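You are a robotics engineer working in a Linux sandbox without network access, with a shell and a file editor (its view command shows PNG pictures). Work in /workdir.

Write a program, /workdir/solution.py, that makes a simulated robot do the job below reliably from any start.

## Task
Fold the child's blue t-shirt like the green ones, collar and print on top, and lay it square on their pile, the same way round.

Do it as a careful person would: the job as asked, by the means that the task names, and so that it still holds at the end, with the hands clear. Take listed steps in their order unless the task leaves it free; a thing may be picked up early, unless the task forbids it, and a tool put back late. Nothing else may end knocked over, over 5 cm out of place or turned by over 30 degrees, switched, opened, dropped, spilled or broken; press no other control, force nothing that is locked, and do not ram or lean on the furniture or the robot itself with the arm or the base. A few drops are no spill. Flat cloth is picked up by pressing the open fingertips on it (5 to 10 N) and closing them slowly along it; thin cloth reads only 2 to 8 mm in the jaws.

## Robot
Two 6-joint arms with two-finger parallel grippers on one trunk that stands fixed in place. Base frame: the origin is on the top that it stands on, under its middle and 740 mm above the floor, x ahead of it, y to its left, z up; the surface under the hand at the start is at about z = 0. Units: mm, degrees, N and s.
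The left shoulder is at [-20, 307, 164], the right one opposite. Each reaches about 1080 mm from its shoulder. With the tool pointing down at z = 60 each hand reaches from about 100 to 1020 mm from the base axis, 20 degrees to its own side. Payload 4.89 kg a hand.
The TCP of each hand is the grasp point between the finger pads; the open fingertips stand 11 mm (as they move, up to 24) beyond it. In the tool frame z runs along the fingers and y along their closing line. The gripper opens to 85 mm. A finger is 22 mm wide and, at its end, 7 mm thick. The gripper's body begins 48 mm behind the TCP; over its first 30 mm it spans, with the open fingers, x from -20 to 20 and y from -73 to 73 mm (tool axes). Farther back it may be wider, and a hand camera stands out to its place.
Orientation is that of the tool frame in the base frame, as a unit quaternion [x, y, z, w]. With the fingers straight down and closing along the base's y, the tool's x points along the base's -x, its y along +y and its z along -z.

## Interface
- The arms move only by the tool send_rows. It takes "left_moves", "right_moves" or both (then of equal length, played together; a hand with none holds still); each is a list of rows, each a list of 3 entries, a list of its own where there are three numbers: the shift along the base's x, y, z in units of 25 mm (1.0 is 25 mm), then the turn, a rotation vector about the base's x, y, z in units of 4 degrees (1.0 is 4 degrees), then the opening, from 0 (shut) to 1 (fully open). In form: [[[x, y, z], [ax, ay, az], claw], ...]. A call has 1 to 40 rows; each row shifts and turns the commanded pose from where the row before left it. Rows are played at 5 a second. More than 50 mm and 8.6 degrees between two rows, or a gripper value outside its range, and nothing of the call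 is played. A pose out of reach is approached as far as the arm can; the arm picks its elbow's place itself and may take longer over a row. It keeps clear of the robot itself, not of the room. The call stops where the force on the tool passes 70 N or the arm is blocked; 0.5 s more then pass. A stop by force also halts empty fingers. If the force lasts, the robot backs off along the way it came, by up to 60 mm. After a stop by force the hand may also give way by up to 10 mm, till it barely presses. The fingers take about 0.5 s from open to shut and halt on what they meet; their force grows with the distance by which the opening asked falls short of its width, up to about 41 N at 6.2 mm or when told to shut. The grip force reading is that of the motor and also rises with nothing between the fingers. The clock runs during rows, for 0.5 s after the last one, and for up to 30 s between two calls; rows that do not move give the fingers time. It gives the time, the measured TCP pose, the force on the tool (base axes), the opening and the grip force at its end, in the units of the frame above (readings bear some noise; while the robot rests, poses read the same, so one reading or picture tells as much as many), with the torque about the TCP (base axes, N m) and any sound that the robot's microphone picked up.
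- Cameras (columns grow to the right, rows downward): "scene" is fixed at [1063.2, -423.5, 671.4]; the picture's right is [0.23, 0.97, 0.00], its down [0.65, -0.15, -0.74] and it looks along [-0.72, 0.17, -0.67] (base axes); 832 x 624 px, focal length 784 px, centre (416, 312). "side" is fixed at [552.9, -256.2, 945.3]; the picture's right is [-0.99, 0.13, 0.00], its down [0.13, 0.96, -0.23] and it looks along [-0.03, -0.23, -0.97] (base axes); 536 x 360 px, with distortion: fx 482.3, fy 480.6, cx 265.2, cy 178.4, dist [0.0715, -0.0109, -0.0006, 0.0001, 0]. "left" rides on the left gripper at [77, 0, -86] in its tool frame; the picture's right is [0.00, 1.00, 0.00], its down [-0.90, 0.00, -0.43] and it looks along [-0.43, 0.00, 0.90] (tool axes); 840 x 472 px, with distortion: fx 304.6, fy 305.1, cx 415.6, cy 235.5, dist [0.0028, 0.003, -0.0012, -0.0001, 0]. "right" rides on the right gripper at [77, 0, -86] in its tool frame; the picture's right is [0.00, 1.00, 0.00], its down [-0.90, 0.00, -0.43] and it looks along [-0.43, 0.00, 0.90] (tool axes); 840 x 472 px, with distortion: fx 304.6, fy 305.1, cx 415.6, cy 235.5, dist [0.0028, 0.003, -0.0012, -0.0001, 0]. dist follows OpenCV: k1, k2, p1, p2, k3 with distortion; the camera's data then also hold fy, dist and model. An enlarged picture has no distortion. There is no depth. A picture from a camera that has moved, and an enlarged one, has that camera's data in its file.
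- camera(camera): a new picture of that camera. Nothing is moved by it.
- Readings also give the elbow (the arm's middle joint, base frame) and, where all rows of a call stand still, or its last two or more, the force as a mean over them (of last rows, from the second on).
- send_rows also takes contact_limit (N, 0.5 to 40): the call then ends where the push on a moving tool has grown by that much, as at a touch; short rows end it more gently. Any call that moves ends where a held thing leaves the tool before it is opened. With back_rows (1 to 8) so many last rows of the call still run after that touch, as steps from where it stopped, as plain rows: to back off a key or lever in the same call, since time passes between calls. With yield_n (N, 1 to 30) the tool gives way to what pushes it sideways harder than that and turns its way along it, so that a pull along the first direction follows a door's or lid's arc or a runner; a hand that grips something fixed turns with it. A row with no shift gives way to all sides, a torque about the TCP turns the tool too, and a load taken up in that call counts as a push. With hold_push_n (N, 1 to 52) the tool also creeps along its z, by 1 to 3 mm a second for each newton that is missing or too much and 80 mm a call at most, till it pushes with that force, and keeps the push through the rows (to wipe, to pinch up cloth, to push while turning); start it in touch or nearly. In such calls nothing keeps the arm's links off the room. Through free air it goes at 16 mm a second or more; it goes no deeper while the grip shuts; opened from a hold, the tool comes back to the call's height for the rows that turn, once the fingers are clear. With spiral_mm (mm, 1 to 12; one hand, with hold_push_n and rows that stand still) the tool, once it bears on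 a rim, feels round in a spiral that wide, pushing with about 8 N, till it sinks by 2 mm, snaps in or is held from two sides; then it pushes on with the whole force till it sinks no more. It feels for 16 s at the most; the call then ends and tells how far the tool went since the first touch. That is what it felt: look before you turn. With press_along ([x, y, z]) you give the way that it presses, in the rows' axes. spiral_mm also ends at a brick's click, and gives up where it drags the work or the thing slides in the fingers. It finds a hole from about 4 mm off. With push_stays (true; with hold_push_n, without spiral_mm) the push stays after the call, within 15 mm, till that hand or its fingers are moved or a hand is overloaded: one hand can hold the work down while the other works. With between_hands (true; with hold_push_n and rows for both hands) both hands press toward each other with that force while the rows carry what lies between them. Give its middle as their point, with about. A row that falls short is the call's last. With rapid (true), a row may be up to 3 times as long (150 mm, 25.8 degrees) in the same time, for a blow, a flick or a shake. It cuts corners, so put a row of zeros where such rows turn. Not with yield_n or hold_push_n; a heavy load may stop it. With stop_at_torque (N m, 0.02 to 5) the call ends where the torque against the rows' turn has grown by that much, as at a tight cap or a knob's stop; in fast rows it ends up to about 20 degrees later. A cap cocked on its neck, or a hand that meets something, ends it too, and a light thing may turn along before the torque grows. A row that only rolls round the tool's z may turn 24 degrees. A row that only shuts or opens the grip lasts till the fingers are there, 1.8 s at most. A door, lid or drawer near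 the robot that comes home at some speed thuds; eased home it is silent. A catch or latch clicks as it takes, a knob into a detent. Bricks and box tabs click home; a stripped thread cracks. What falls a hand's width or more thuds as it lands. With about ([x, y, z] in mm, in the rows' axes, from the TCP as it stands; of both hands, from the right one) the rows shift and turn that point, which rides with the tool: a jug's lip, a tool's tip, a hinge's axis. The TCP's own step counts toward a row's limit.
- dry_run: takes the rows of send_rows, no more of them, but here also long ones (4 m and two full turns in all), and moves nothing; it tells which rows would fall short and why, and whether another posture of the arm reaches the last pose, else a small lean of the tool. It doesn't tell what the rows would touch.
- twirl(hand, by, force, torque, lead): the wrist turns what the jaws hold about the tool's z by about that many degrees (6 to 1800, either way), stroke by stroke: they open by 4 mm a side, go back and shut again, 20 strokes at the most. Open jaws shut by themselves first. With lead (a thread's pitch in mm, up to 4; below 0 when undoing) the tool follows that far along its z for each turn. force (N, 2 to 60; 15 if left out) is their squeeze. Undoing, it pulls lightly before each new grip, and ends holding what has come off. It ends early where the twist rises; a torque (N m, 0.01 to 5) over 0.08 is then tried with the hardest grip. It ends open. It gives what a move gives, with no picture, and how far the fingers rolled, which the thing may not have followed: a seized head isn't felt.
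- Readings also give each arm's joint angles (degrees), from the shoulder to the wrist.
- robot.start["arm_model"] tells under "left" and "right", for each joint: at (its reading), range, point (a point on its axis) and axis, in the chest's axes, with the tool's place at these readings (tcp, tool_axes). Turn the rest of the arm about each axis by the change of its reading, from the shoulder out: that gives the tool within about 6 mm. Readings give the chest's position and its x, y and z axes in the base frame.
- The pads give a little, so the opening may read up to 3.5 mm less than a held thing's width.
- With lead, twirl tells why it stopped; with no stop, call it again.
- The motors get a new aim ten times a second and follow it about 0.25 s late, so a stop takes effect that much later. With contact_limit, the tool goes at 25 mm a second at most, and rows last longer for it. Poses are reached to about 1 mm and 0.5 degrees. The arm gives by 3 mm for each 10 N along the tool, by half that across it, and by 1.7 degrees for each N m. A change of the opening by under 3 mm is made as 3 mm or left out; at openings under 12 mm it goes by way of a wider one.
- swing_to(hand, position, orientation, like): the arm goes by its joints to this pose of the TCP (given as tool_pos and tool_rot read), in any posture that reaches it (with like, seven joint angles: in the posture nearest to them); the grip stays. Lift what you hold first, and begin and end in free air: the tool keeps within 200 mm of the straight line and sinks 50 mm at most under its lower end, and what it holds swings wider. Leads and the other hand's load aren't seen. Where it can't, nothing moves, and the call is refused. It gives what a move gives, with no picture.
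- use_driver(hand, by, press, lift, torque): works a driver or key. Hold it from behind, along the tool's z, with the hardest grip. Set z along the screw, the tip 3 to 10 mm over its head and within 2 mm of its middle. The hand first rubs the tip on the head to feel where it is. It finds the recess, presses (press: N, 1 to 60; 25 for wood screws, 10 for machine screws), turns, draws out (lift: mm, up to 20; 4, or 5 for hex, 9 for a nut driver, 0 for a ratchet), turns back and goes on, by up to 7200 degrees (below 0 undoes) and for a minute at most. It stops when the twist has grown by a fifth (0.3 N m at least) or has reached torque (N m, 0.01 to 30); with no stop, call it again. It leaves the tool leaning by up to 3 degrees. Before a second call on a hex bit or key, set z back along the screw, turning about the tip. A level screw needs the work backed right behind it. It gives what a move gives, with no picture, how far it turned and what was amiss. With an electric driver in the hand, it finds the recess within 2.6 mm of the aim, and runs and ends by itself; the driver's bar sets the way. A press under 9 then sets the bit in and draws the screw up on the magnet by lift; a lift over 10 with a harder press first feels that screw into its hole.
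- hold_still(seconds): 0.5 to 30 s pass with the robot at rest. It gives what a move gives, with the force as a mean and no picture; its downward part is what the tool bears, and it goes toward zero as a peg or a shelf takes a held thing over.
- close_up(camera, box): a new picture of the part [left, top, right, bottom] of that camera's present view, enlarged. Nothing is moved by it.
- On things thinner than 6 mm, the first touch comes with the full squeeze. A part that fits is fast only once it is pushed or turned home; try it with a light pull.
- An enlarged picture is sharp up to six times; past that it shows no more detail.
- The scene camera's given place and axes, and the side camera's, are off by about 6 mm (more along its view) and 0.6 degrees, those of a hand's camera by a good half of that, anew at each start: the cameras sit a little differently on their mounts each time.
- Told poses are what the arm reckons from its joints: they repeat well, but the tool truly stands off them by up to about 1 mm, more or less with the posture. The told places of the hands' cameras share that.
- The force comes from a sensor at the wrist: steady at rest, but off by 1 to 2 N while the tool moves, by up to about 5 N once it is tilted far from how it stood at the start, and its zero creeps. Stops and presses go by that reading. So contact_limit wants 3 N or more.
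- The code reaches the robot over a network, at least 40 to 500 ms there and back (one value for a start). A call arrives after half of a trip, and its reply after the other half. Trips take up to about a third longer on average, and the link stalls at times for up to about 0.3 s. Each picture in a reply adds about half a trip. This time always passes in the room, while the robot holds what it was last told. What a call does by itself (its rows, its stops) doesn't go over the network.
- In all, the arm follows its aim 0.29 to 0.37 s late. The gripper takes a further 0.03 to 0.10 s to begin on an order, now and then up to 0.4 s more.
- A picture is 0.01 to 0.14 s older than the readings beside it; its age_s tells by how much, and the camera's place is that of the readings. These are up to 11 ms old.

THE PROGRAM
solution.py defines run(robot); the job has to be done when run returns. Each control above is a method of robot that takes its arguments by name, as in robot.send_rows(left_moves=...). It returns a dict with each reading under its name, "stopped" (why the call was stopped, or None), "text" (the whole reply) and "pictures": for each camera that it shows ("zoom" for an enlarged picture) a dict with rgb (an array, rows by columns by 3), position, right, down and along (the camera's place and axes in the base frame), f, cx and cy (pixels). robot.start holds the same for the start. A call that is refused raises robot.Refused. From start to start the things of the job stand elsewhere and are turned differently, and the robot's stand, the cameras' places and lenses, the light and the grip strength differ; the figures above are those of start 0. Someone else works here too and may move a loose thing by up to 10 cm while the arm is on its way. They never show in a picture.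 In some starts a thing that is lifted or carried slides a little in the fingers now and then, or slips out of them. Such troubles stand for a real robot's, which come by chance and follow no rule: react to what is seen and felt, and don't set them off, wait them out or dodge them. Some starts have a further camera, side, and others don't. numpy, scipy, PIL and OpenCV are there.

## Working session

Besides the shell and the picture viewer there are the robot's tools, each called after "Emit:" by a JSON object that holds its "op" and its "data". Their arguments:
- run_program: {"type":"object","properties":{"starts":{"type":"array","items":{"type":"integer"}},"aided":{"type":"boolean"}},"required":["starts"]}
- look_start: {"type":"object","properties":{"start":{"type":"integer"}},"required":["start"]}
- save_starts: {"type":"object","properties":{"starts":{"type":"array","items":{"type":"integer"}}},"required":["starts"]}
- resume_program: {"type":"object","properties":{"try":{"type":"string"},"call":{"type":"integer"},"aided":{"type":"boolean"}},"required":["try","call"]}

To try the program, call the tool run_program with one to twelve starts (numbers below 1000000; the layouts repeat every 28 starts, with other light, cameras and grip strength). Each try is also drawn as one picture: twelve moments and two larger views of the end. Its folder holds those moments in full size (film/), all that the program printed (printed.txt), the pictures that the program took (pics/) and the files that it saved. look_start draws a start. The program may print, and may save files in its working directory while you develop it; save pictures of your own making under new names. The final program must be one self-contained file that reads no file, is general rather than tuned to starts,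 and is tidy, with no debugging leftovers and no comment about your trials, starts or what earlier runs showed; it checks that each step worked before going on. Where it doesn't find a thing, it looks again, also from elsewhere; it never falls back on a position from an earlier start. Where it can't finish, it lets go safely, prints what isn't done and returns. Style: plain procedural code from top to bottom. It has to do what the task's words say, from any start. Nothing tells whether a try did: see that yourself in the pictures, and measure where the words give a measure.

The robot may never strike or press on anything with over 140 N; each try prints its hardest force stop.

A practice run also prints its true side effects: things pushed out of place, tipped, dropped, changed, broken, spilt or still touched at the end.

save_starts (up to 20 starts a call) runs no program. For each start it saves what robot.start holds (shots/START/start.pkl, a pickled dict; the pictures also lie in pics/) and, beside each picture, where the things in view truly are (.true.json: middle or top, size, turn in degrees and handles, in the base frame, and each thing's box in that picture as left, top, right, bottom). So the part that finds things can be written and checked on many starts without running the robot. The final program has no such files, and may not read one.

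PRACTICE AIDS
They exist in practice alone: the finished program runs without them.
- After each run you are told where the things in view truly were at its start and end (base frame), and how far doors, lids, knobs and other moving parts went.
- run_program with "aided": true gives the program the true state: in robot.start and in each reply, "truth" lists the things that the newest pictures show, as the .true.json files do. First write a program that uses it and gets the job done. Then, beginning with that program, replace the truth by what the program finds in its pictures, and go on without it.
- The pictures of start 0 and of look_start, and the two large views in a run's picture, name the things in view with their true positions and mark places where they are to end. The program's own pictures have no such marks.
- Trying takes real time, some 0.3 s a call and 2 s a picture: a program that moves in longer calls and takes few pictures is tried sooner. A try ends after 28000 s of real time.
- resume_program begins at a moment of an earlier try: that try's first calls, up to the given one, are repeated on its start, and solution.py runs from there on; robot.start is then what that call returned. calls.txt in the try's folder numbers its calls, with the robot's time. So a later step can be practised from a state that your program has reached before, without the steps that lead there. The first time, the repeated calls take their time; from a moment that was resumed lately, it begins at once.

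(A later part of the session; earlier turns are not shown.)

View /workdir/tmp/m.jpg

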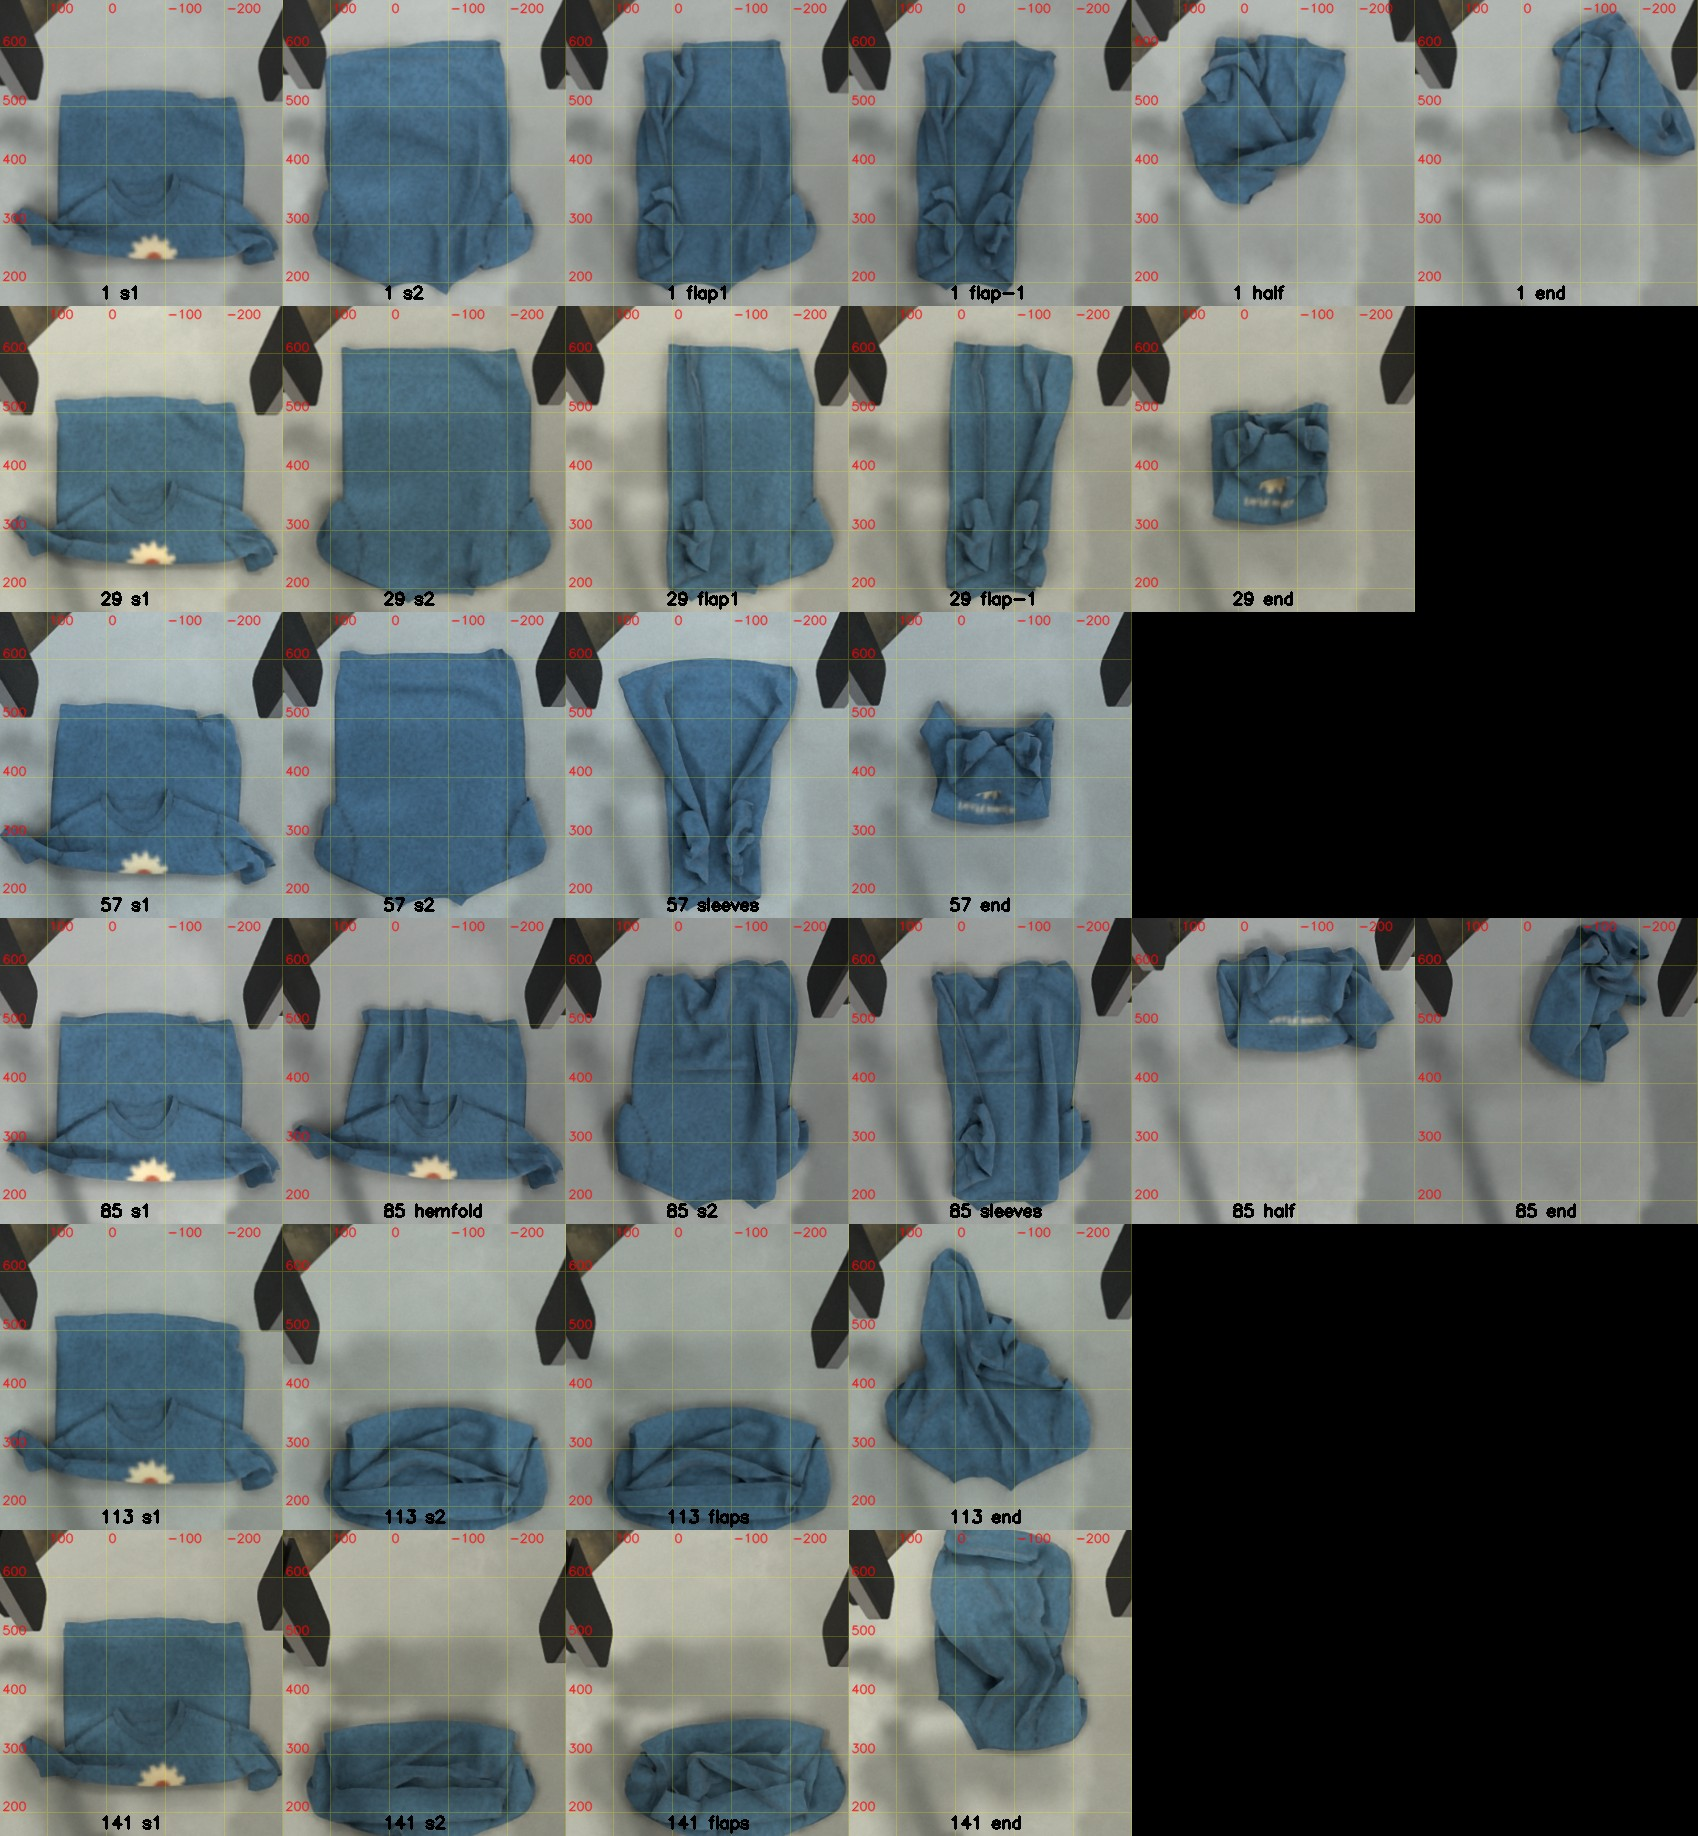

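```bash
cd /workdir; ls; ls dev runs; cat dev/lib1.py; cat dev/e6.py
```

```text
dev
pics
runs
shots
solution.py
start0
tmp
dev:
e1.py
e2.py
e3.py
e4.py
e5.py
e6.py
fitk.py
geo.py
kin.py
lib0.py
lib1.py
maps.py
mk.py
mock1.py
mont.py
place0.py
survey.py
tab0.py
views.py

runs:
003_start1
004_start1
005_start1
005_start10
005_start19
005_start4
006_start12
006_start15
006_start16
006_start18
006_start2
006_start20
006_start21
006_start23
006_start27
006_start5
006_start6
006_start9
007_start14
007_start15
007_start16
007_start2
007_start25
007_start7
009_start1
009_start113
009_start141
009_start29
009_start57
009_start85
import time, pickle
import numpy as np, cv2
from scipy.spatial.transform import Rotation as Rot

HANDS = ("left", "right")
S = {}
def print(*a):
    with open("log.txt","a") as f: f.write(" ".join(str(x) for x in a)+"\n")
def unit(v): return np.asarray(v,float)/np.linalg.norm(v)
def ang(v): return float(np.degrees(np.arctan2(v[1],v[0])))
def wrap(a,m=360): return (a+m/2)%m-m/2
def P(p,z): return np.array([p[0],p[1],z],float)
def down(yaw=0.0, tilt=0.0):
    return Rot.from_euler("z", yaw, degrees=True) * Rot.from_euler("y", -tilt, degrees=True) * Rot.from_quat([0, 1, 0, 0])
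def lean(R,d,deg):
    """fingers lean toward the horizontal direction d"""
    return Rot.from_rotvec(np.array([d[1],-d[0],0.])*np.radians(deg))*R
def ext(w): return 24-(57-np.sqrt(57**2-max(w/2-6,0)**2))
def sync(h):
    r=S["r"]; F=np.array(r[h+"_ft_force"]); 
    S["p"][h]=np.array(r[h+"_tool_pos"])-(F*[0.2,0.2,0.3] if np.linalg.norm(F)>3 else 0); S["R"][h]=Rot.from_quat(r[h+"_tool_rot"])
def init(robot):
    S.update(robot=robot,r=robot.start,p={},R={},g={})
    for h in HANDS: sync(h); w=robot.start[h+"_width"]; S["g"][h]=85 if w>80 else 0 if w<15 else w
def send(**kw):
    t = time.time(); r = S["robot"].send_rows(**kw); S["r"] = r
    print("  t=%.1f real %.0f" % (r["time"], time.time() - t), *[("%s %s w%.1f F%s" % (h[0], r[h + "_tool_pos"], r[h + "_width"], r[h + "_ft_force"])) for h in HANDS if h + "_moves" in kw], (r["stopped"] or "")[:90])
    return r
def tip(h): return S["p"][h]+S["R"][h].apply([0,0,24.])
def path(ways, step=48.0, turn=8.4, **kw):
    """ways: hand -> list of (closed-fingertip point, rot, opening mm, min rows)."""
    cur = {h: (tip(h), S["R"][h], S["g"][h]) for h in ways}
    seq = {h: [(S["p"][h],S["R"][h],S["g"][h])] for h in ways}
    for i in range(len(next(iter(ways.values())))):
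        seg = {}; n = 1
        for h in ways:
            w = list(ways[h][i]) + [None]*3
            p = cur[h][0] if w[0] is None else np.array(w[0], float)
            R = cur[h][1] if w[1] is None else w[1]
            g = cur[h][2] if w[2] is None else w[2]
            rv = (R * cur[h][1].inv()).as_rotvec(); a=np.linalg.norm(rv)
            seg[h] = (cur[h],p,rv,g)
            n = max(n, w[3] or 1, int(np.ceil((np.linalg.norm(p - cur[h][0])+24*a) / step - 1e-6)), int(np.ceil(np.degrees(a) / turn - 1e-6)))
            cur[h] = (p, R, g)
        for h in ways:
            (p0,R0,g0),p,rv,g = seg[h]
            for k in range(1,n+1):
                R=Rot.from_rotvec(rv*k/n)*R0
                seq[h].append((p0+(p-p0)*k/n-R.apply([0,0,24.]),R,g0+(g-g0)*k/n))
    rows={h:[[((b[0]-a[0])/25).tolist(),(np.degrees((b[1]*a[1].inv()).as_rotvec())/4).tolist(),float(np.clip(b[2]/85,0,1))] for a,b in zip(s,s[1:])] for h,s in seq.items()}
    for a in range(0, len(next(iter(rows.values()))), 40):
        r = send(**{h + "_moves": rows[h][a:a + 40] for h in ways}, **kw)
        if r["stopped"]: break
    for h in ways:
        S["p"][h],S["R"][h],S["g"][h]=seq[h][-1]
        err=np.linalg.norm(S["p"][h]-r[h+"_tool_pos"])
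        if err>8: print("   OFF",h,round(err))
        if r["stopped"] or "hold_push_n" in kw or err>12: sync(h)
    return r
def go(h,*w,**kw): return path({h:[w]},**kw)
def go2(l, r, **kw): return path({"left": [l], "right": [r]}, **kw)
def snap(cam, tag=""):
    r = S["robot"].camera(camera=cam); p = r["pictures"][cam]
    if tag: pickle.dump(p,open("v_%02d_%s.pkl"%(S.setdefault("k",0),tag),"wb")); S["k"]+=1
    for th in r.get("truth", []):
        if "blue" in th["name"]:
            S["truth"] = th
            print("   T",tag, np.array(th["own_corners"] + [th["neck"]], int).tolist(), th["lies_open"], th["top_z"])
    return p
def pinch(spots,w,thick=3,hover=60):
    """spots: hand -> (xy, R)"""
    e=24-ext(w)
    lift={h:R.apply([0,0,e]) for h,(p,R) in spots.items()}
    side={h:abs(R.apply([11.,0,0])[2]) for h,(p,R) in spots.items()}
    path({h:[(P(p,hover),R,w),(P(p,thick+1+side[h])+lift[h],None,None,3)] for h,(p,R) in spots.items()})
    path({h:[(None,None,None,2)] for h in spots},hold_push_n=7)
    t0={h:tip(h) for h in spots}
    ws=[w*(1-(k+1)/4) for k in range(4)]+[0,0]
    path({h:[(t0[h]-spots[h][1].apply([0,0,ext(x)-ext(w)])+[0,0,0.1*(k%2)],None,x) for k,x in enumerate(ws)] for h in spots})
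SIG=__SIG__
def variant(robot):
    p=robot.start["pictures"]["scene"]["position"]
    return int(np.argmin([np.linalg.norm(p-np.array(s)) for s in SIG]))
Y0=-60
def both(f): return {"left":f(1),"right":f(-1)}
def look(tag,x=400):
    go2(([400,330,260],down(-30),85),([x+50,Y0,380],down(0,-25),85)); snap("right",tag)
def release(hands,w=30,up=70,back=None):
    path({h:[(None,None,w,2),(None,None,w,1),(tip(h)+[0,0,up]+(0 if back is None else back[h]),)] for h in hands})
def frame():
    t=S["truth"]; a,b=[np.array(q[:2]) for q in t["own_corners"][:2]]
    if a[1]<b[1]: a,b=b,a
    return a,b,np.array(t["neck"][:2])
def stretch():
    go2((tip("left")+[0,40,0],),(tip("right")-[0,40,0],),contact_limit=3,step=10)
    return tip("left")[1]-3,tip("right")[1]+3
def lay(pts,yl,yr,step=35):
    path({"left":[([x,yl,z],) for x,z in pts],"right":[([x,yr,z],) for x,z in pts]},step=step)
def flap(spots,s,U,yc,mode,tilt,thick=3,w=26,zend=10):
    """spots: hand->xy; s: +1 flap on +y; fold line at yc+s*U"""
    out=np.array([0,s*1.]); R={}
    for h in spots:
        R[h]=down(0) if mode=="perp" else down(-90*s if len(spots)>1 else (-90 if h=="left" else 90)*-1)
        if mode=="along" and len(spots)>1: R[h]=down(-90 if h=="left" else 90)
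    t0=tilt if mode=="along" else 0
    pinch({h:(p,lean(R[h],-out,t0)) for h,p in spots.items()},w,thick)
    ways={}
    for h,p in spots.items():
        d=abs(p[1]-yc)-U; di=d-(w/2 if mode=="perp" else 8); yl=yc+s*U
        ways[h]=[([p[0],yl+s*di*0.7,di*0.65],lean(R[h],-out,t0*0.5)),([p[0],yl,di*0.95],R[h]),([p[0],yl-s*di*0.65,di*0.65+3],lean(R[h],out,tilt*0.6)),([p[0],yl-s*(di+(0 if mode=="perp" else 8)),zend],lean(R[h],out,tilt))]
    path(ways,step=20)
    path({h:[(None,None,w,2),(None,None,w,1),(tip(h)+[0,-s*25,25],),(tip(h)+[0,-s*25,90],R[h])] for h in spots})
def hangpics(tag):
    S["r"]=S["robot"].hold_still(seconds=0.6)
    snap("left",tag+"L"); snap("right",tag+"R"); snap("scene",tag+"S")
def run(robot):
    init(robot); var=variant(robot); print("variant",var)
    th=[t for t in robot.start["truth"] if "blue" in t["name"]][0]
    B,A=np.array(th["own_corners"][2][:2]),np.array(th["own_corners"][3][:2])
    pa,pb=A+[7,19],B+[2,1]
    go2((P(pa+[-20,80],180),down(15)),(P(pb,180),down(-20)))
    pinch({"left":(pa,down(15)),"right":(pb,down(-20))},48,thick=8)
    path({"left":[(P(pa,130),),([560,Y0+190,340],down(60))],"right":[(P(pb,130),),([560,Y0-190,340],down(-60))]})
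    yl,yr=stretch()
    lay([(560,276),(500,191),(340,36),(260,12)],yl,yr); release(HANDS,45)
    look("s1",380)
    a,b,neck=frame(); u=unit(a-b); n=np.array([u[1],-u[0]]); n*=np.sign(n@(neck-a)); yc=(a[1]+b[1])/2
    if var==3:
        flap({"left":a-u*14+n*22},1,92,yc,"along",25)
        go("left",[420,250,150])
        flap({"right":b+u*14+n*22},-1,92,yc,"along",25)
        look("hemfold",380)
        m=(a+b)/2; pl,pr=m+u*68+n*20,m-u*68+n*20; w=60
        go2((P(pl,130),down(0)),(P(pr,130),down(0)))
        pinch({"left":(pl,down(-90+180)),"right":(pr,down(-90))},30,thick=6)
    else:
        pl,pr=a-u*20+n*18,b+u*20+n*18; w=128
        go2((P(pl,130),down(0)),(P(pr,130),down(0)))
        pinch({"left":(pl,down(0)),"right":(pr,down(0))},26)
    x0=200
    path({"left":[(P(pl,100),),([380,Y0+w,440],),([x0,Y0+w,440],)],"right":[(P(pr,100),),([380,Y0-w,440],),([x0,Y0-w,440],)]})
    yl,yr=stretch()
    if var==3: hangpics("hemhang")
    if var<4: lay([(x0,400),(x0+60,311),(x0+320,46),(x0+385,8)],yl,yr)
    else: lay([(x0,400),(x0+60,311),(x0+190,185),(x0+130,170),(x0+60,105),(x0+25,40),(x0+18,12)],yl,yr)
    release(HANDS,30)
    look("s2",400 if var<4 else 320)
    a,b,neck=frame(); m=(a+b)/2; yc=(m[1]+neck[1])/2; xh=m[0]; xn=neck[0]-10
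    if var in(0,1):
        for s,mode,tilt in (((1,"perp",0),(-1,"along",0)) if var==0 else ((1,"along",25),(-1,"perp",30))):
            far,near=("left","right") if s==1 else ("right","left")
            hc=a if s==1 else b
            sp={far:hc+[-22,-s*14],near:np.array([xn+105,yc+s*165])}
            path({h:[(P(p,150),down(0))] for h,p in sp.items()})
            flap(sp,s,92,yc,mode,tilt)
            look("flap%d"%s)
    if var in(2,3):
        flap({"left":np.array([xn+105,yc+165])},1,92,yc,"along" if var==2 else "perp",25)
        go("left",[420,250,150])
        flap({"right":np.array([xn+105,yc-165])},-1,92,yc,"along" if var==2 else "perp",25)
        look("sleeves")
    if var in(4,5):
        for s in(1,-1):
            far,near=("left","right") if s==1 else ("right","left")
            if var==4: sp={far:np.array([xn+195,yc+s*143]),near:np.array([xn+50,yc+s*143])}
            else: sp={far:np.array([xn+110,yc+s*145])}
            path({h:[(P(sp[h],150) if h in sp else [420,-s*330,200],down(0))] for h in HANDS})
            flap(sp,s,90,yc,"along",25,thick=7,w=30 if var==4 else 50,zend=16)
        look("flaps",320)
    pl,pr=np.array([xn+42,yc+68]),np.array([xn+42,yc-68])
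    go2((P(pl,130),down(0)),(P(pr,130),down(0)))
    pinch({"left":(pl,down(0)),"right":(pr,down(0))},36,thick=10)
    if var in(0,3):
        x=pl[0]; L=xh-x-42
        lay([(x+20,60),(x+L*0.3,L*0.42),(x+L*0.5,L*0.48),(x+L*0.75,L*0.38),(x+L*0.95,50),(x+L+8,14)],pl[1]+3,pr[1]-3); release(HANDS,36)
        look("half",480)
        a,b,neck=frame(); pl,pr=neck+[-30,68],neck+[-30,-68]
        go2((P(pl,130),down(0)),(P(pr,130),down(0)))
        pinch({"left":(pl,down(0)),"right":(pr,down(0))},36,thick=14)
    Z=430 if var in(1,2) else 240
    lay([(pl[0]+(-20 if var in(0,3) else 20),80),(440,Z)],pl[1]+3,pr[1]-3)
    path({"left":[([440,-130,Z],)],"right":[([440,-272,Z],)]},step=35)
    hangpics("hang")
    x=440
    yl,yr=Y0+71,Y0-71
    path({"left":[([x,yl,Z],)],"right":[([x,yr,Z],)]},step=35)
    if var in(1,2): lay([(x,380),(x-60,300),(x-190,185),(x-130,170),(x-60,105),(x-25,40),(x-15,16)],yl,yr)
    else: lay([(x,190),(x+30,140),(x+140,45),(x+180,14)],yl,yr)
    release(HANDS,36)
    look("end",400)
```

```bash
cd /workdir; cat dev/geo.py dev/mont.py dev/views.py dev/mk.py dev/mock1.py dev/kin.py dev/tab0.py dev/place0.py; ls runs/009_start29
```

```text
import numpy as np,cv2
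def project(pic,P):
    d=np.asarray(P,float)-pic['position']
    z=d@pic['along']; zz=np.where(z>1,z,np.nan)
    x=(d@pic['right'])/zz; y=(d@pic['down'])/zz
    if 'dist' in pic:
        k1,k2,p1,p2,k3=pic['dist']; r2=x*x+y*y
        g=1+k1*r2+k2*r2*r2+k3*r2**3
        x,y=np.where(r2<3.2,x*g+2*p1*x*y+p2*(r2+2*x*x),np.nan),y*g+p1*(r2+2*y*y)+2*p2*x*y
    return np.stack([pic['cx']+pic['f']*x,pic['cy']+pic.get('fy',pic['f'])*y],-1)
def ortho(pic,x0,x1,y0,y1,res,z=0):
    # rows: x decreasing (far at top), cols: y decreasing (left at left)
    xs=np.arange(x1,x0,-res); ys=np.arange(y1,y0,-res)
    X,Y=np.meshgrid(xs,ys,indexing='ij')
    uv=np.nan_to_num(project(pic,np.stack([X,Y,np.full_like(X,z)],-1).astype(float)),nan=-10).astype(np.float32)
    h,w=pic['rgb'].shape[:2]
    ok=(uv[...,0]>0)&(uv[...,0]<w-1)&(uv[...,1]>0)&(uv[...,1]<h-1)
    return cv2.remap(pic['rgb'],uv[...,0],uv[...,1],cv2.INTER_LINEAR),ok
import json
def load(png):
    p=json.load(open(png[:-4]+'.json'))
    for k in('position','right','down','along','dist'):
        if k in p: p[k]=np.array(p[k],float)
    p['rgb']=cv2.imread(png)[:,:,::-1].copy()
    return p
def gridded(pic,x0,x1,y0,y1,res,z=0,pts=(),step=50):
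    im,ok=ortho(pic,x0,x1,y0,y1,res,z); im=im[:,:,::-1].copy()
    px=lambda x,y:(int(round((y1-y)/res)),int(round((x1-x)/res)))
    ov=im.copy()
    for x in range(int(np.ceil(x0/step))*step,int(x1)+1,step):
        cv2.line(ov,px(x,y0),px(x,y1),(0,255,255),1); cv2.putText(im,str(x),(2,px(x,0)[1]-2),0,0.4,(0,0,255),1,cv2.LINE_AA)
    for y in range(int(np.ceil(y0/step))*step,int(y1)+1,step):
        cv2.line(ov,px(x0,y),px(x1,y),(0,255,255),1); cv2.putText(im,str(y),(px(0,y)[0]+2,12),0,0.4,(0,0,255),1,cv2.LINE_AA)
    im=cv2.addWeighted(im,0.8,ov,0.2,0)
    for p in pts: cv2.circle(im,px(p[0],p[1]),4,(0,0,255),-1)
    return im
import sys,cv2,numpy as np,glob,os
# mont.py out cols width files...
out,cols,W=sys.argv[1],int(sys.argv[2]),int(sys.argv[3])
ims=[]
for f in sys.argv[4:]:
    im=cv2.imread(f)
    im=cv2.resize(im,(W,int(im.shape[0]*W/im.shape[1])),interpolation=cv2.INTER_AREA if W<im.shape[1] else cv2.INTER_CUBIC)
    p=f.split('/')
    lab=(p[1].split('_')[-1]+' ' if p[0]=='runs' else '')+os.path.basename(f)[:-4]
    cv2.putText(im,lab,(4,16),0,0.5,(0,255,255),1,cv2.LINE_AA)
    ims.append(im)
rows=[]
for i in range(0,len(ims),cols):
    r=ims[i:i+cols]; H=max(x.shape[0] for x in r)
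    r=[np.pad(x,((0,H-x.shape[0]),(0,0),(0,0))) for x in r]
    while len(r)<cols: r.append(np.zeros_like(r[0]))
    rows.append(np.hstack(r))
cv2.imwrite(out,np.vstack(rows),[cv2.IMWRITE_JPEG_QUALITY,88])
import sys,glob,pickle,os; sys.path.insert(0,'dev')
from geo import *
# views.py run starts... : one row per start of ortho views
run=sys.argv[1]; rows=[]
for s in sys.argv[2:]:
    ims=[]
    for f in sorted(glob.glob(f'runs/{run}_start{s}/v_*.pkl')):
        tag=os.path.basename(f)[5:-4]
        if tag[-1] in 'LRS': continue
        im=gridded(pickle.load(open(f,'rb')),160,680,-300,180,1.7,5,step=100)
        cv2.putText(im,f'{s} {tag}',(100,298),0,0.55,(0,0,0),2); ims.append(im)
    rows.append(ims)
n=max(map(len,rows))
cv2.imwrite('tmp/m.jpg',np.vstack([np.hstack(r+[0*r[0]]*(n-len(r))) for r in rows]),[1,90])
import sys,pickle
sig=[pickle.load(open(f'shots/{n}/start.pkl','rb'))['pictures']['scene']['position'].tolist() for n in sys.argv[2:]]
print(sig)
open('solution.py','w').write(open('dev/lib1.py').read()+open(sys.argv[1]).read().replace('__SIG__',str(sig)))
compile(open('solution.py').read(),'s','exec')
import sys,pickle,json,os,numpy as np,importlib.util
from scipy.spatial.transform import Rotation as Rot
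class R:
    class Refused(Exception): pass
    def __init__(s,n):
        s.start=pickle.load(open(f'/workdir/shots/{n}/start.pkl','rb')); s.start['truth']=json.load(open(f'/workdir/shots/{n}/pics/000_scene.true.json'))['things']; s.r=dict(s.start)
    def send_rows(s,**kw):
        r=dict(s.r)
        for h in('left','right'):
            rows=kw.get(h+'_moves')
            if not rows: continue
            assert 1<=len(rows)<=40; json.dumps(rows)
            if 'contact_limit' in kw: rows=rows[:1]
            for d,a,g in rows:
                assert np.linalg.norm(d)<=2*(3 if kw.get('rapid') else 1) and np.linalg.norm(a)*4<=8.6*(3 if kw.get('rapid') else 1) and 0<=g<=1,(d,a,g)
                r[h+'_tool_pos']=(np.array(r[h+'_tool_pos'])+np.array(d)*25).round(1).tolist()
                r[h+'_tool_rot']=(Rot.from_rotvec(np.radians(np.array(a)*4))*Rot.from_quat(r[h+'_tool_rot'])).as_quat().tolist()
            n=len(rows)
        r['stopped']='touch' if 'contact_limit' in kw else None
        r['time']+=0.6+0.2*n; s.r=r; return r
    def hold_still(s,seconds): return s.r
    def camera(s,camera):
        return dict(pictures=s.start['pictures'],truth=[dict(name='blue',own_corners=[[600,90,0],[600,-210,0],[300,-240,0],[300,120,0]],neck=[200,-60,0],lies_open=1,top_z=1)])
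sp=importlib.util.spec_from_file_location('sol','/workdir/solution.py'); m=importlib.util.module_from_spec(sp); sp.loader.exec_module(m)
os.makedirs('/workdir/tmp/mock',exist_ok=True); os.chdir('/workdir/tmp/mock')
for n in sys.argv[1:]:
    r=R(n); m.run(r); print(n,r.r['time'])
import numpy as np
SIDE={"left":1,"right":-1}
def capsules(side,p,yaw,width,par=None):
    """Tool straight down. p (...,3), yaw deg (...), returns A,B (...,n,3), R (n), ok, wrist angle."""
    p=np.array(p,float)*[1,side,1]; yaw=np.radians(np.asarray(yaw,float))*side
    yaw=np.broadcast_to(yaw,p.shape[:-1])
    base=np.array([60.,420,164]); up=np.array([0,0,1.])
    d=p-base; r=np.hypot(d[...,0],d[...,1])
    head=np.arctan2(d[...,1],d[...,0])+np.arcsin(np.clip(134/r,0,1))
    f=np.stack([np.cos(head),np.sin(head),0*head],-1); s=np.stack([np.sin(head),-np.cos(head),0*head],-1)
    a=np.sqrt(np.maximum(r*r-134**2,0))-100; b=d[...,2]+242
    D=np.hypot(a,b)
    ok=(D>125)&(D<805)&(r>140)
    e=np.arctan2(b,a)+np.arccos(np.clip((425**2+D*D-392**2)/(2*425*D),-1,1))
    E=base+f*(425*np.cos(e))[...,None]+up*(425*np.sin(e))[...,None]
    W=base+f*a[...,None]+up*b[...,None]
    O=base+0*f
    x=-np.stack([np.cos(yaw),np.sin(yaw),0*yaw],-1); y=np.stack([-np.sin(yaw),np.cos(yaw),0*yaw],-1)
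    hw=np.asarray(width/2+18.)[...,None]
    C=[(O-up*164,O+up*20,65),(O+s*38,O+s*158,60),(O+s*138,E+s*138,50),(E+s*27,E+s*147,55),(E+s*7,W+s*7,38),
       (W-s*13,W+s*127,40),(W+s*134-f*20,W+s*134+f*100,40),(p+up*262,p+up*100,42),
       (p+up*65-y*hw,p+up*65+y*hw,20),(p-up*5-y*(hw-16),p-up*5+y*(hw-16),13),(p+up*92+x*80,p+up*110+x*60,22)]
    A=np.stack([c[0] for c in C],-2)*[1,side,1]; B=np.stack([c[1] for c in C],-2)*[1,side,1]
    return A,B,np.array([c[2] for c in C],float),ok,np.degrees(yaw-head)
def segdist(A,B,C,D):
    u,v,w=B-A,D-C,A-C
    a,b,c,d,e=[(m*n).sum(-1) for m,n in((u,u),(u,v),(v,v),(u,w),(v,w))]
    s=np.clip((b*e-c*d)/(a*c-b*b+1e-6),0,1)
    t=np.clip((b*s+e)/c,0,1); s=np.clip((b*t-d)/a,0,1)
    return np.linalg.norm(w+u*s[...,None]-v*t[...,None],axis=-1)
def gaps(X,Y):
    return segdist(X[0][...,:,None,:],X[1][...,:,None,:],Y[0][...,None,:,:],Y[1][...,None,:,:])-X[2][:,None]-Y[2][None,:]
import sys,glob,pickle,json; sys.path.insert(0,'dev')
from geo import *
RES=5
def classes(rgb):
    f=cv2.GaussianBlur(rgb.astype(np.float32),(0,0),1.2)+4
    L=np.log(f); g=L.mean(2)
    grad=np.hypot(cv2.Sobel(g,cv2.CV_32F,1,0),cv2.Sobel(g,cv2.CV_32F,0,1))/8
    rough=cv2.blur(grad,(7,7))
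    return L,g,rough
def votes(pic):
    L,g,rough=classes(pic['rgb'])
    smooth=(rough<0.012)&(g>np.log(55))
    smooth[290:]=False
    ch=np.stack([L[...,0]-L[...,1],L[...,2]-L[...,1]],-1)
    neutral=smooth&(np.abs(ch).max(-1)<0.25)
    c0=np.median(ch[neutral],0); g0=np.median(g[neutral])
    ch=ch-c0
    table=(np.abs(ch).max(-1)<0.06)&(g>g0-0.6)&(rough<0.03)
    blue=(ch[...,1]-ch[...,0]>0.35)&(ch[...,1]>0.05); green=(ch[...,0]<-0.15)&(ch[...,1]<-0.25)
    v=np.where(table|blue|green,255,1).astype(np.uint8); v[280:]=128
    im,ok=ortho(dict(pic,rgb=v),-200,1200,-1000,1000,RES)
    return np.where(ok,(im.astype(np.float32)-128)/127,0)
def fit(V):
    xs=np.arange(1200,-200,-RES); ys=np.arange(1000,-1000,-RES); X,Y=np.meshgrid(xs,ys,indexing='ij')
    m=np.abs(V)>0.1; X,Y,v=X[m],Y[m],V[m]; best=None
    for th in np.arange(-10,80,1.0):
        c,s=np.cos(np.radians(th)),np.sin(np.radians(th))
        a=((X*c+Y*s+1600)/RES).astype(int); b=((-X*s+Y*c+1600)/RES).astype(int)
        H=np.bincount(a*640+b,v,640*640).reshape(640,640)
        a0=int((250*c+1600)/RES); b0=int((-250*s+1600)/RES); lo=[a0-20,b0-20]; hi=[a0+20,b0+20]
        for it in range(3):
            for k,cen in((0,a0),(1,b0)):
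                pr=H[:,lo[1]:hi[1]].sum(1) if k==0 else H[lo[0]:hi[0]].sum(0)
                pr=pr+0.01
                hi[k]=cen+1+np.cumsum(pr[cen:]).argmax(); lo[k]=cen-1-np.cumsum(pr[:cen][::-1]).argmax()
        sc=H[lo[0]:hi[0],lo[1]:hi[1]].sum()
        if best is None or sc>best[0]: best=(sc,th,[x*RES-1600 for x in lo],[x*RES-1600 for x in hi])
    return best[1:]
out={}
for n in range(28):
    s=pickle.load(open(f'shots/{n}/start.pkl','rb'))
    pics=[load(f) for f in glob.glob(f'runs/00[67]_start{n}/pics/00[2356]_[lr]*.png')]
    if not pics: continue
    V=np.clip(sum(votes(p) for p in pics),-1,1)
    th,lo,hi=fit(V); out[n]=(float(th),[int(x) for x in lo],[int(x) for x in hi]); print(n,out[n])
pickle.dump(out,open('tmp/tables.pkl','wb'))
import sys,glob,pickle,json; sys.path.insert(0,'dev')
from kin import *
import cv2
T=pickle.load(open('tmp/tables.pkl','rb'))
PILE={2:(130,-215,60),5:(452,52,136),6:(405,-20,125),9:(465,-5,112),12:(403,33,118),15:(365,-21,160),18:(511,-5,146),20:(470,-25,138),21:(400,28,126),23:(450,-56,141),25:(450,-38,132),27:(428,-13,120)}
MAST=(np.array([[0,0,0.],[-10,0,60]]),np.array([[0,0,60.],[-120,0,1000]]),np.array([45,20.]))
# reach map
gx=np.arange(-100,800,10.); gy=np.arange(-600,600,10.); X,Y=np.meshgrid(gx,gy,indexing='ij')
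def reach(side,z):
    best=np.full(X.shape,-99.)
    for yaw in range(-180,180,30):
        C=capsules(side,np.stack([X,Y,0*X+z],-1),yaw,35)
        c=np.minimum(gaps(C,C)[...,5:,:3].min((-1,-2))-32,gaps(C,MAST)[...,2:,:].min((-1,-2))-12)
        O=(np.array([[60,-420.*side,0]]),np.array([[60,-420.*side,200]]),np.array([70.]))
        c=np.minimum(c,gaps(C,O).min((-1,-2))-10)
        best=np.maximum(best,np.where(C[3],c,-99))
    return best
RM={1:reach(1,26),-1:reach(-1,26)}
def rc(side,p): return RM[side][np.clip(((p[...,0]+105)/10).astype(int),0,len(gx)-1),np.clip(((p[...,1]+605)/10).astype(int),0,len(gy)-1)]
def pair(a,b): return np.maximum(np.minimum(rc(1,a),rc(-1,b)),np.minimum(rc(1,b),rc(-1,a)))
def poly(pts,step=30):
    out=[]
    for a,b in zip(pts,pts[1:]+pts[:1]):
        a,b=np.array(a,float),np.array(b,float); n=int(np.linalg.norm(b-a)/step)+1
        out+=[a+(b-a)*k/n for k in range(n)]
    return np.array(out)
half=[(157,0),(157,250),(185,255),(190,330),(130,385),(50,425)]
OUT=half+[(-u,v) for u,v in half[::-1]]
def fill(pts):
    g=np.array([(u,v) for u in range(-200,201,25) for v in range(0,430,25)],float)
    c=np.array(pts,np.float32); return np.vstack([poly(pts),[p for p in g if cv2.pointPolygonTest(c,tuple(p),False)>0]])
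PANEL=[(95,0),(95,400),(50,425),(-50,425),(-95,400),(-95,0)]
def search(n,mode):
    th,lo,hi=T[n]; px,py,pa=PILE[n]
    cx,cy,an=np.meshgrid(np.arange(60,500,10.),np.arange(-300,301,10.),np.radians(np.arange(0,360,10)),indexing='ij')
    cx,cy,an=cx.ravel(),cy.ravel(),an.ravel()
    def W(pts):
        pts=np.array(pts,float); u,v=pts[:,0],pts[:,1]-212
        return np.stack([cx[:,None]+np.cos(an)[:,None]*v+np.sin(an)[:,None]*u,cy[:,None]+np.sin(an)[:,None]*v-np.cos(an)[:,None]*u],-1)
    def table(p):
        a,b=(p[...,0]+p[...,1])*.7071,(p[...,1]-p[...,0])*.7071
        return np.minimum(np.minimum(hi[0]-a,b-lo[1]),330-b).min(-1)
    def robot(p): return np.minimum(np.linalg.norm(p,axis=-1)-42,np.hypot(p[...,0]-60,abs(p[...,1])-420)-77).min(-1)
    def pile(p):
        c,s=np.cos(np.radians(pa)),np.sin(np.radians(pa)); d=p-[px,py]
        return np.maximum(abs(d[...,0]*c+d[...,1]*s)-122,abs(-d[...,0]*s+d[...,1]*c)-98).min(-1)
    if mode=='std':
        G=W([(138,20),(-138,20),(165,300),(-165,300),(75,390),(-75,390)])
        R=np.min([pair(G[:,0],G[:,1]),pair(G[:,0],G[:,2]),pair(G[:,1],G[:,3]),pair(G[:,4],G[:,5])],0); shape=OUT
    elif mode=='strip':
        G=W([(95,20),(-95,20),(95,385),(-95,385),(75,390),(-75,390)])
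        R=np.min([pair(G[:,0],G[:,1]),pair(G[:,0],G[:,2]),pair(G[:,1],G[:,3]),pair(G[:,4],G[:,5])],0); shape=PANEL
    keep=R>0; cx,cy,an,R,G=cx[keep],cy[keep],an[keep],R[keep],G[keep]
    Pn=W(fill(shape)); t,r,p=table(Pn),robot(Pn),pile(Pn); pp=pile(W(fill(PANEL))); pg=pile(G)
    sc=np.min([t,r,p,R+20],0); i=sc.argmax()
    s=f'{n} {mode} all-clear {sc[i]:.0f} at {cx[i]:.0f},{cy[i]:.0f},{np.degrees(an[i]):.0f}'
    sc=np.min([t,r,pp,pg-20,R+20],0); i=sc.argmax()
    print(s,f'| flaps on pile {sc[i]:.0f} (overlap {p[i]:.0f}) at {cx[i]:.0f},{cy[i]:.0f},{np.degrees(an[i]):.0f}')
for n in PILE:
    if n==2: continue
    for m in('std','strip'): search(n,m)
im=np.zeros(X.shape+(3,),np.uint8); im[...,0]=(RM[1]>0)*255; im[...,2]=(RM[-1]>0)*255
im=cv2.resize(im[::-1,::-1],None,fx=5,fy=5,interpolation=0)
for x in range(-100,800,100): cv2.line(im,(0,(795-x)//2),(600,(795-x)//2),(0,200,0),1); cv2.putText(im,str(x),(0,(795-x)//2),0,.4,(255,255,255))
for y in range(-500,600,100): cv2.line(im,((595-y)//2,0),((595-y)//2,450),(0,200,0),1); cv2.putText(im,str(y),((595-y)//2,10),0,.4,(255,255,255))
cv2.imwrite('tmp/m.jpg',im)
calls.txt
film
film.png
log.txt
pics
printed.txt
solution.py
v_00_s1.pkl
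v_01_s2.pkl
v_02_flap1.pkl
v_03_flap-1.pkl
v_04_hangL.pkl
v_05_hangR.pkl
v_06_hangS.pkl
v_07_end.pkl
```

```bash
cd /workdir; ls runs/009_start29/pics runs/009_start57/pics; python dev/mont.py tmp/m.jpg 3 620 runs/009_start29/pics/00[5-7]*.png runs/009_start57/pics/00[4-6]*.png; python dev/views.py 009 29 57; cp tmp/m.jpg tmp/m2.jpg; python dev/mont.py tmp/m.jpg 3 620 $(ls runs/009_start29/pics/*.png | tail -4 | head -3) $(ls runs/009_start57/pics/*.png | tail -4 | head -3)
```

```text
runs/009_start29/pics:
000_left.json
000_left.png
000_right.json
000_right.png
000_scene.json
000_scene.png
000_side.json
000_side.png
014_right.json
014_right.png
028_right.json
028_right.png
040_right.json
040_right.png
051_right.json
051_right.png
062_left.json
062_left.png
063_right.json
063_right.png
064_scene.json
064_scene.png
070_right.json
070_right.png

runs/009_start57/pics:
000_left.json
000_left.png
000_right.json
000_right.png
000_scene.json
000_scene.png
000_side.json
000_side.png
014_right.json
014_right.png
028_right.json
028_right.png
047_right.json
047_right.png
058_left.json
058_left.png
059_right.json
059_right.png
060_scene.json
060_scene.png
066_right.json
066_right.png[ WARN:0@0.031] global loadsave.cpp:275 findDecoder imread_('runs/009_start29/pics/00[5-7]*.png'): can't open/read file: check file path/integrity
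Traceback (most recent call last):
  File "/workdir/dev/mont.py", line 7, in <module>
    im=cv2.resize(im,(W,int(im.shape[0]*W/im.shape[1])),interpolation=cv2.INTER_AREA if W<im.shape[1] else cv2.INTER_CUBIC)
                            ^^^^^^^^
AttributeError: 'NoneType' object has no attribute 'shape'
```

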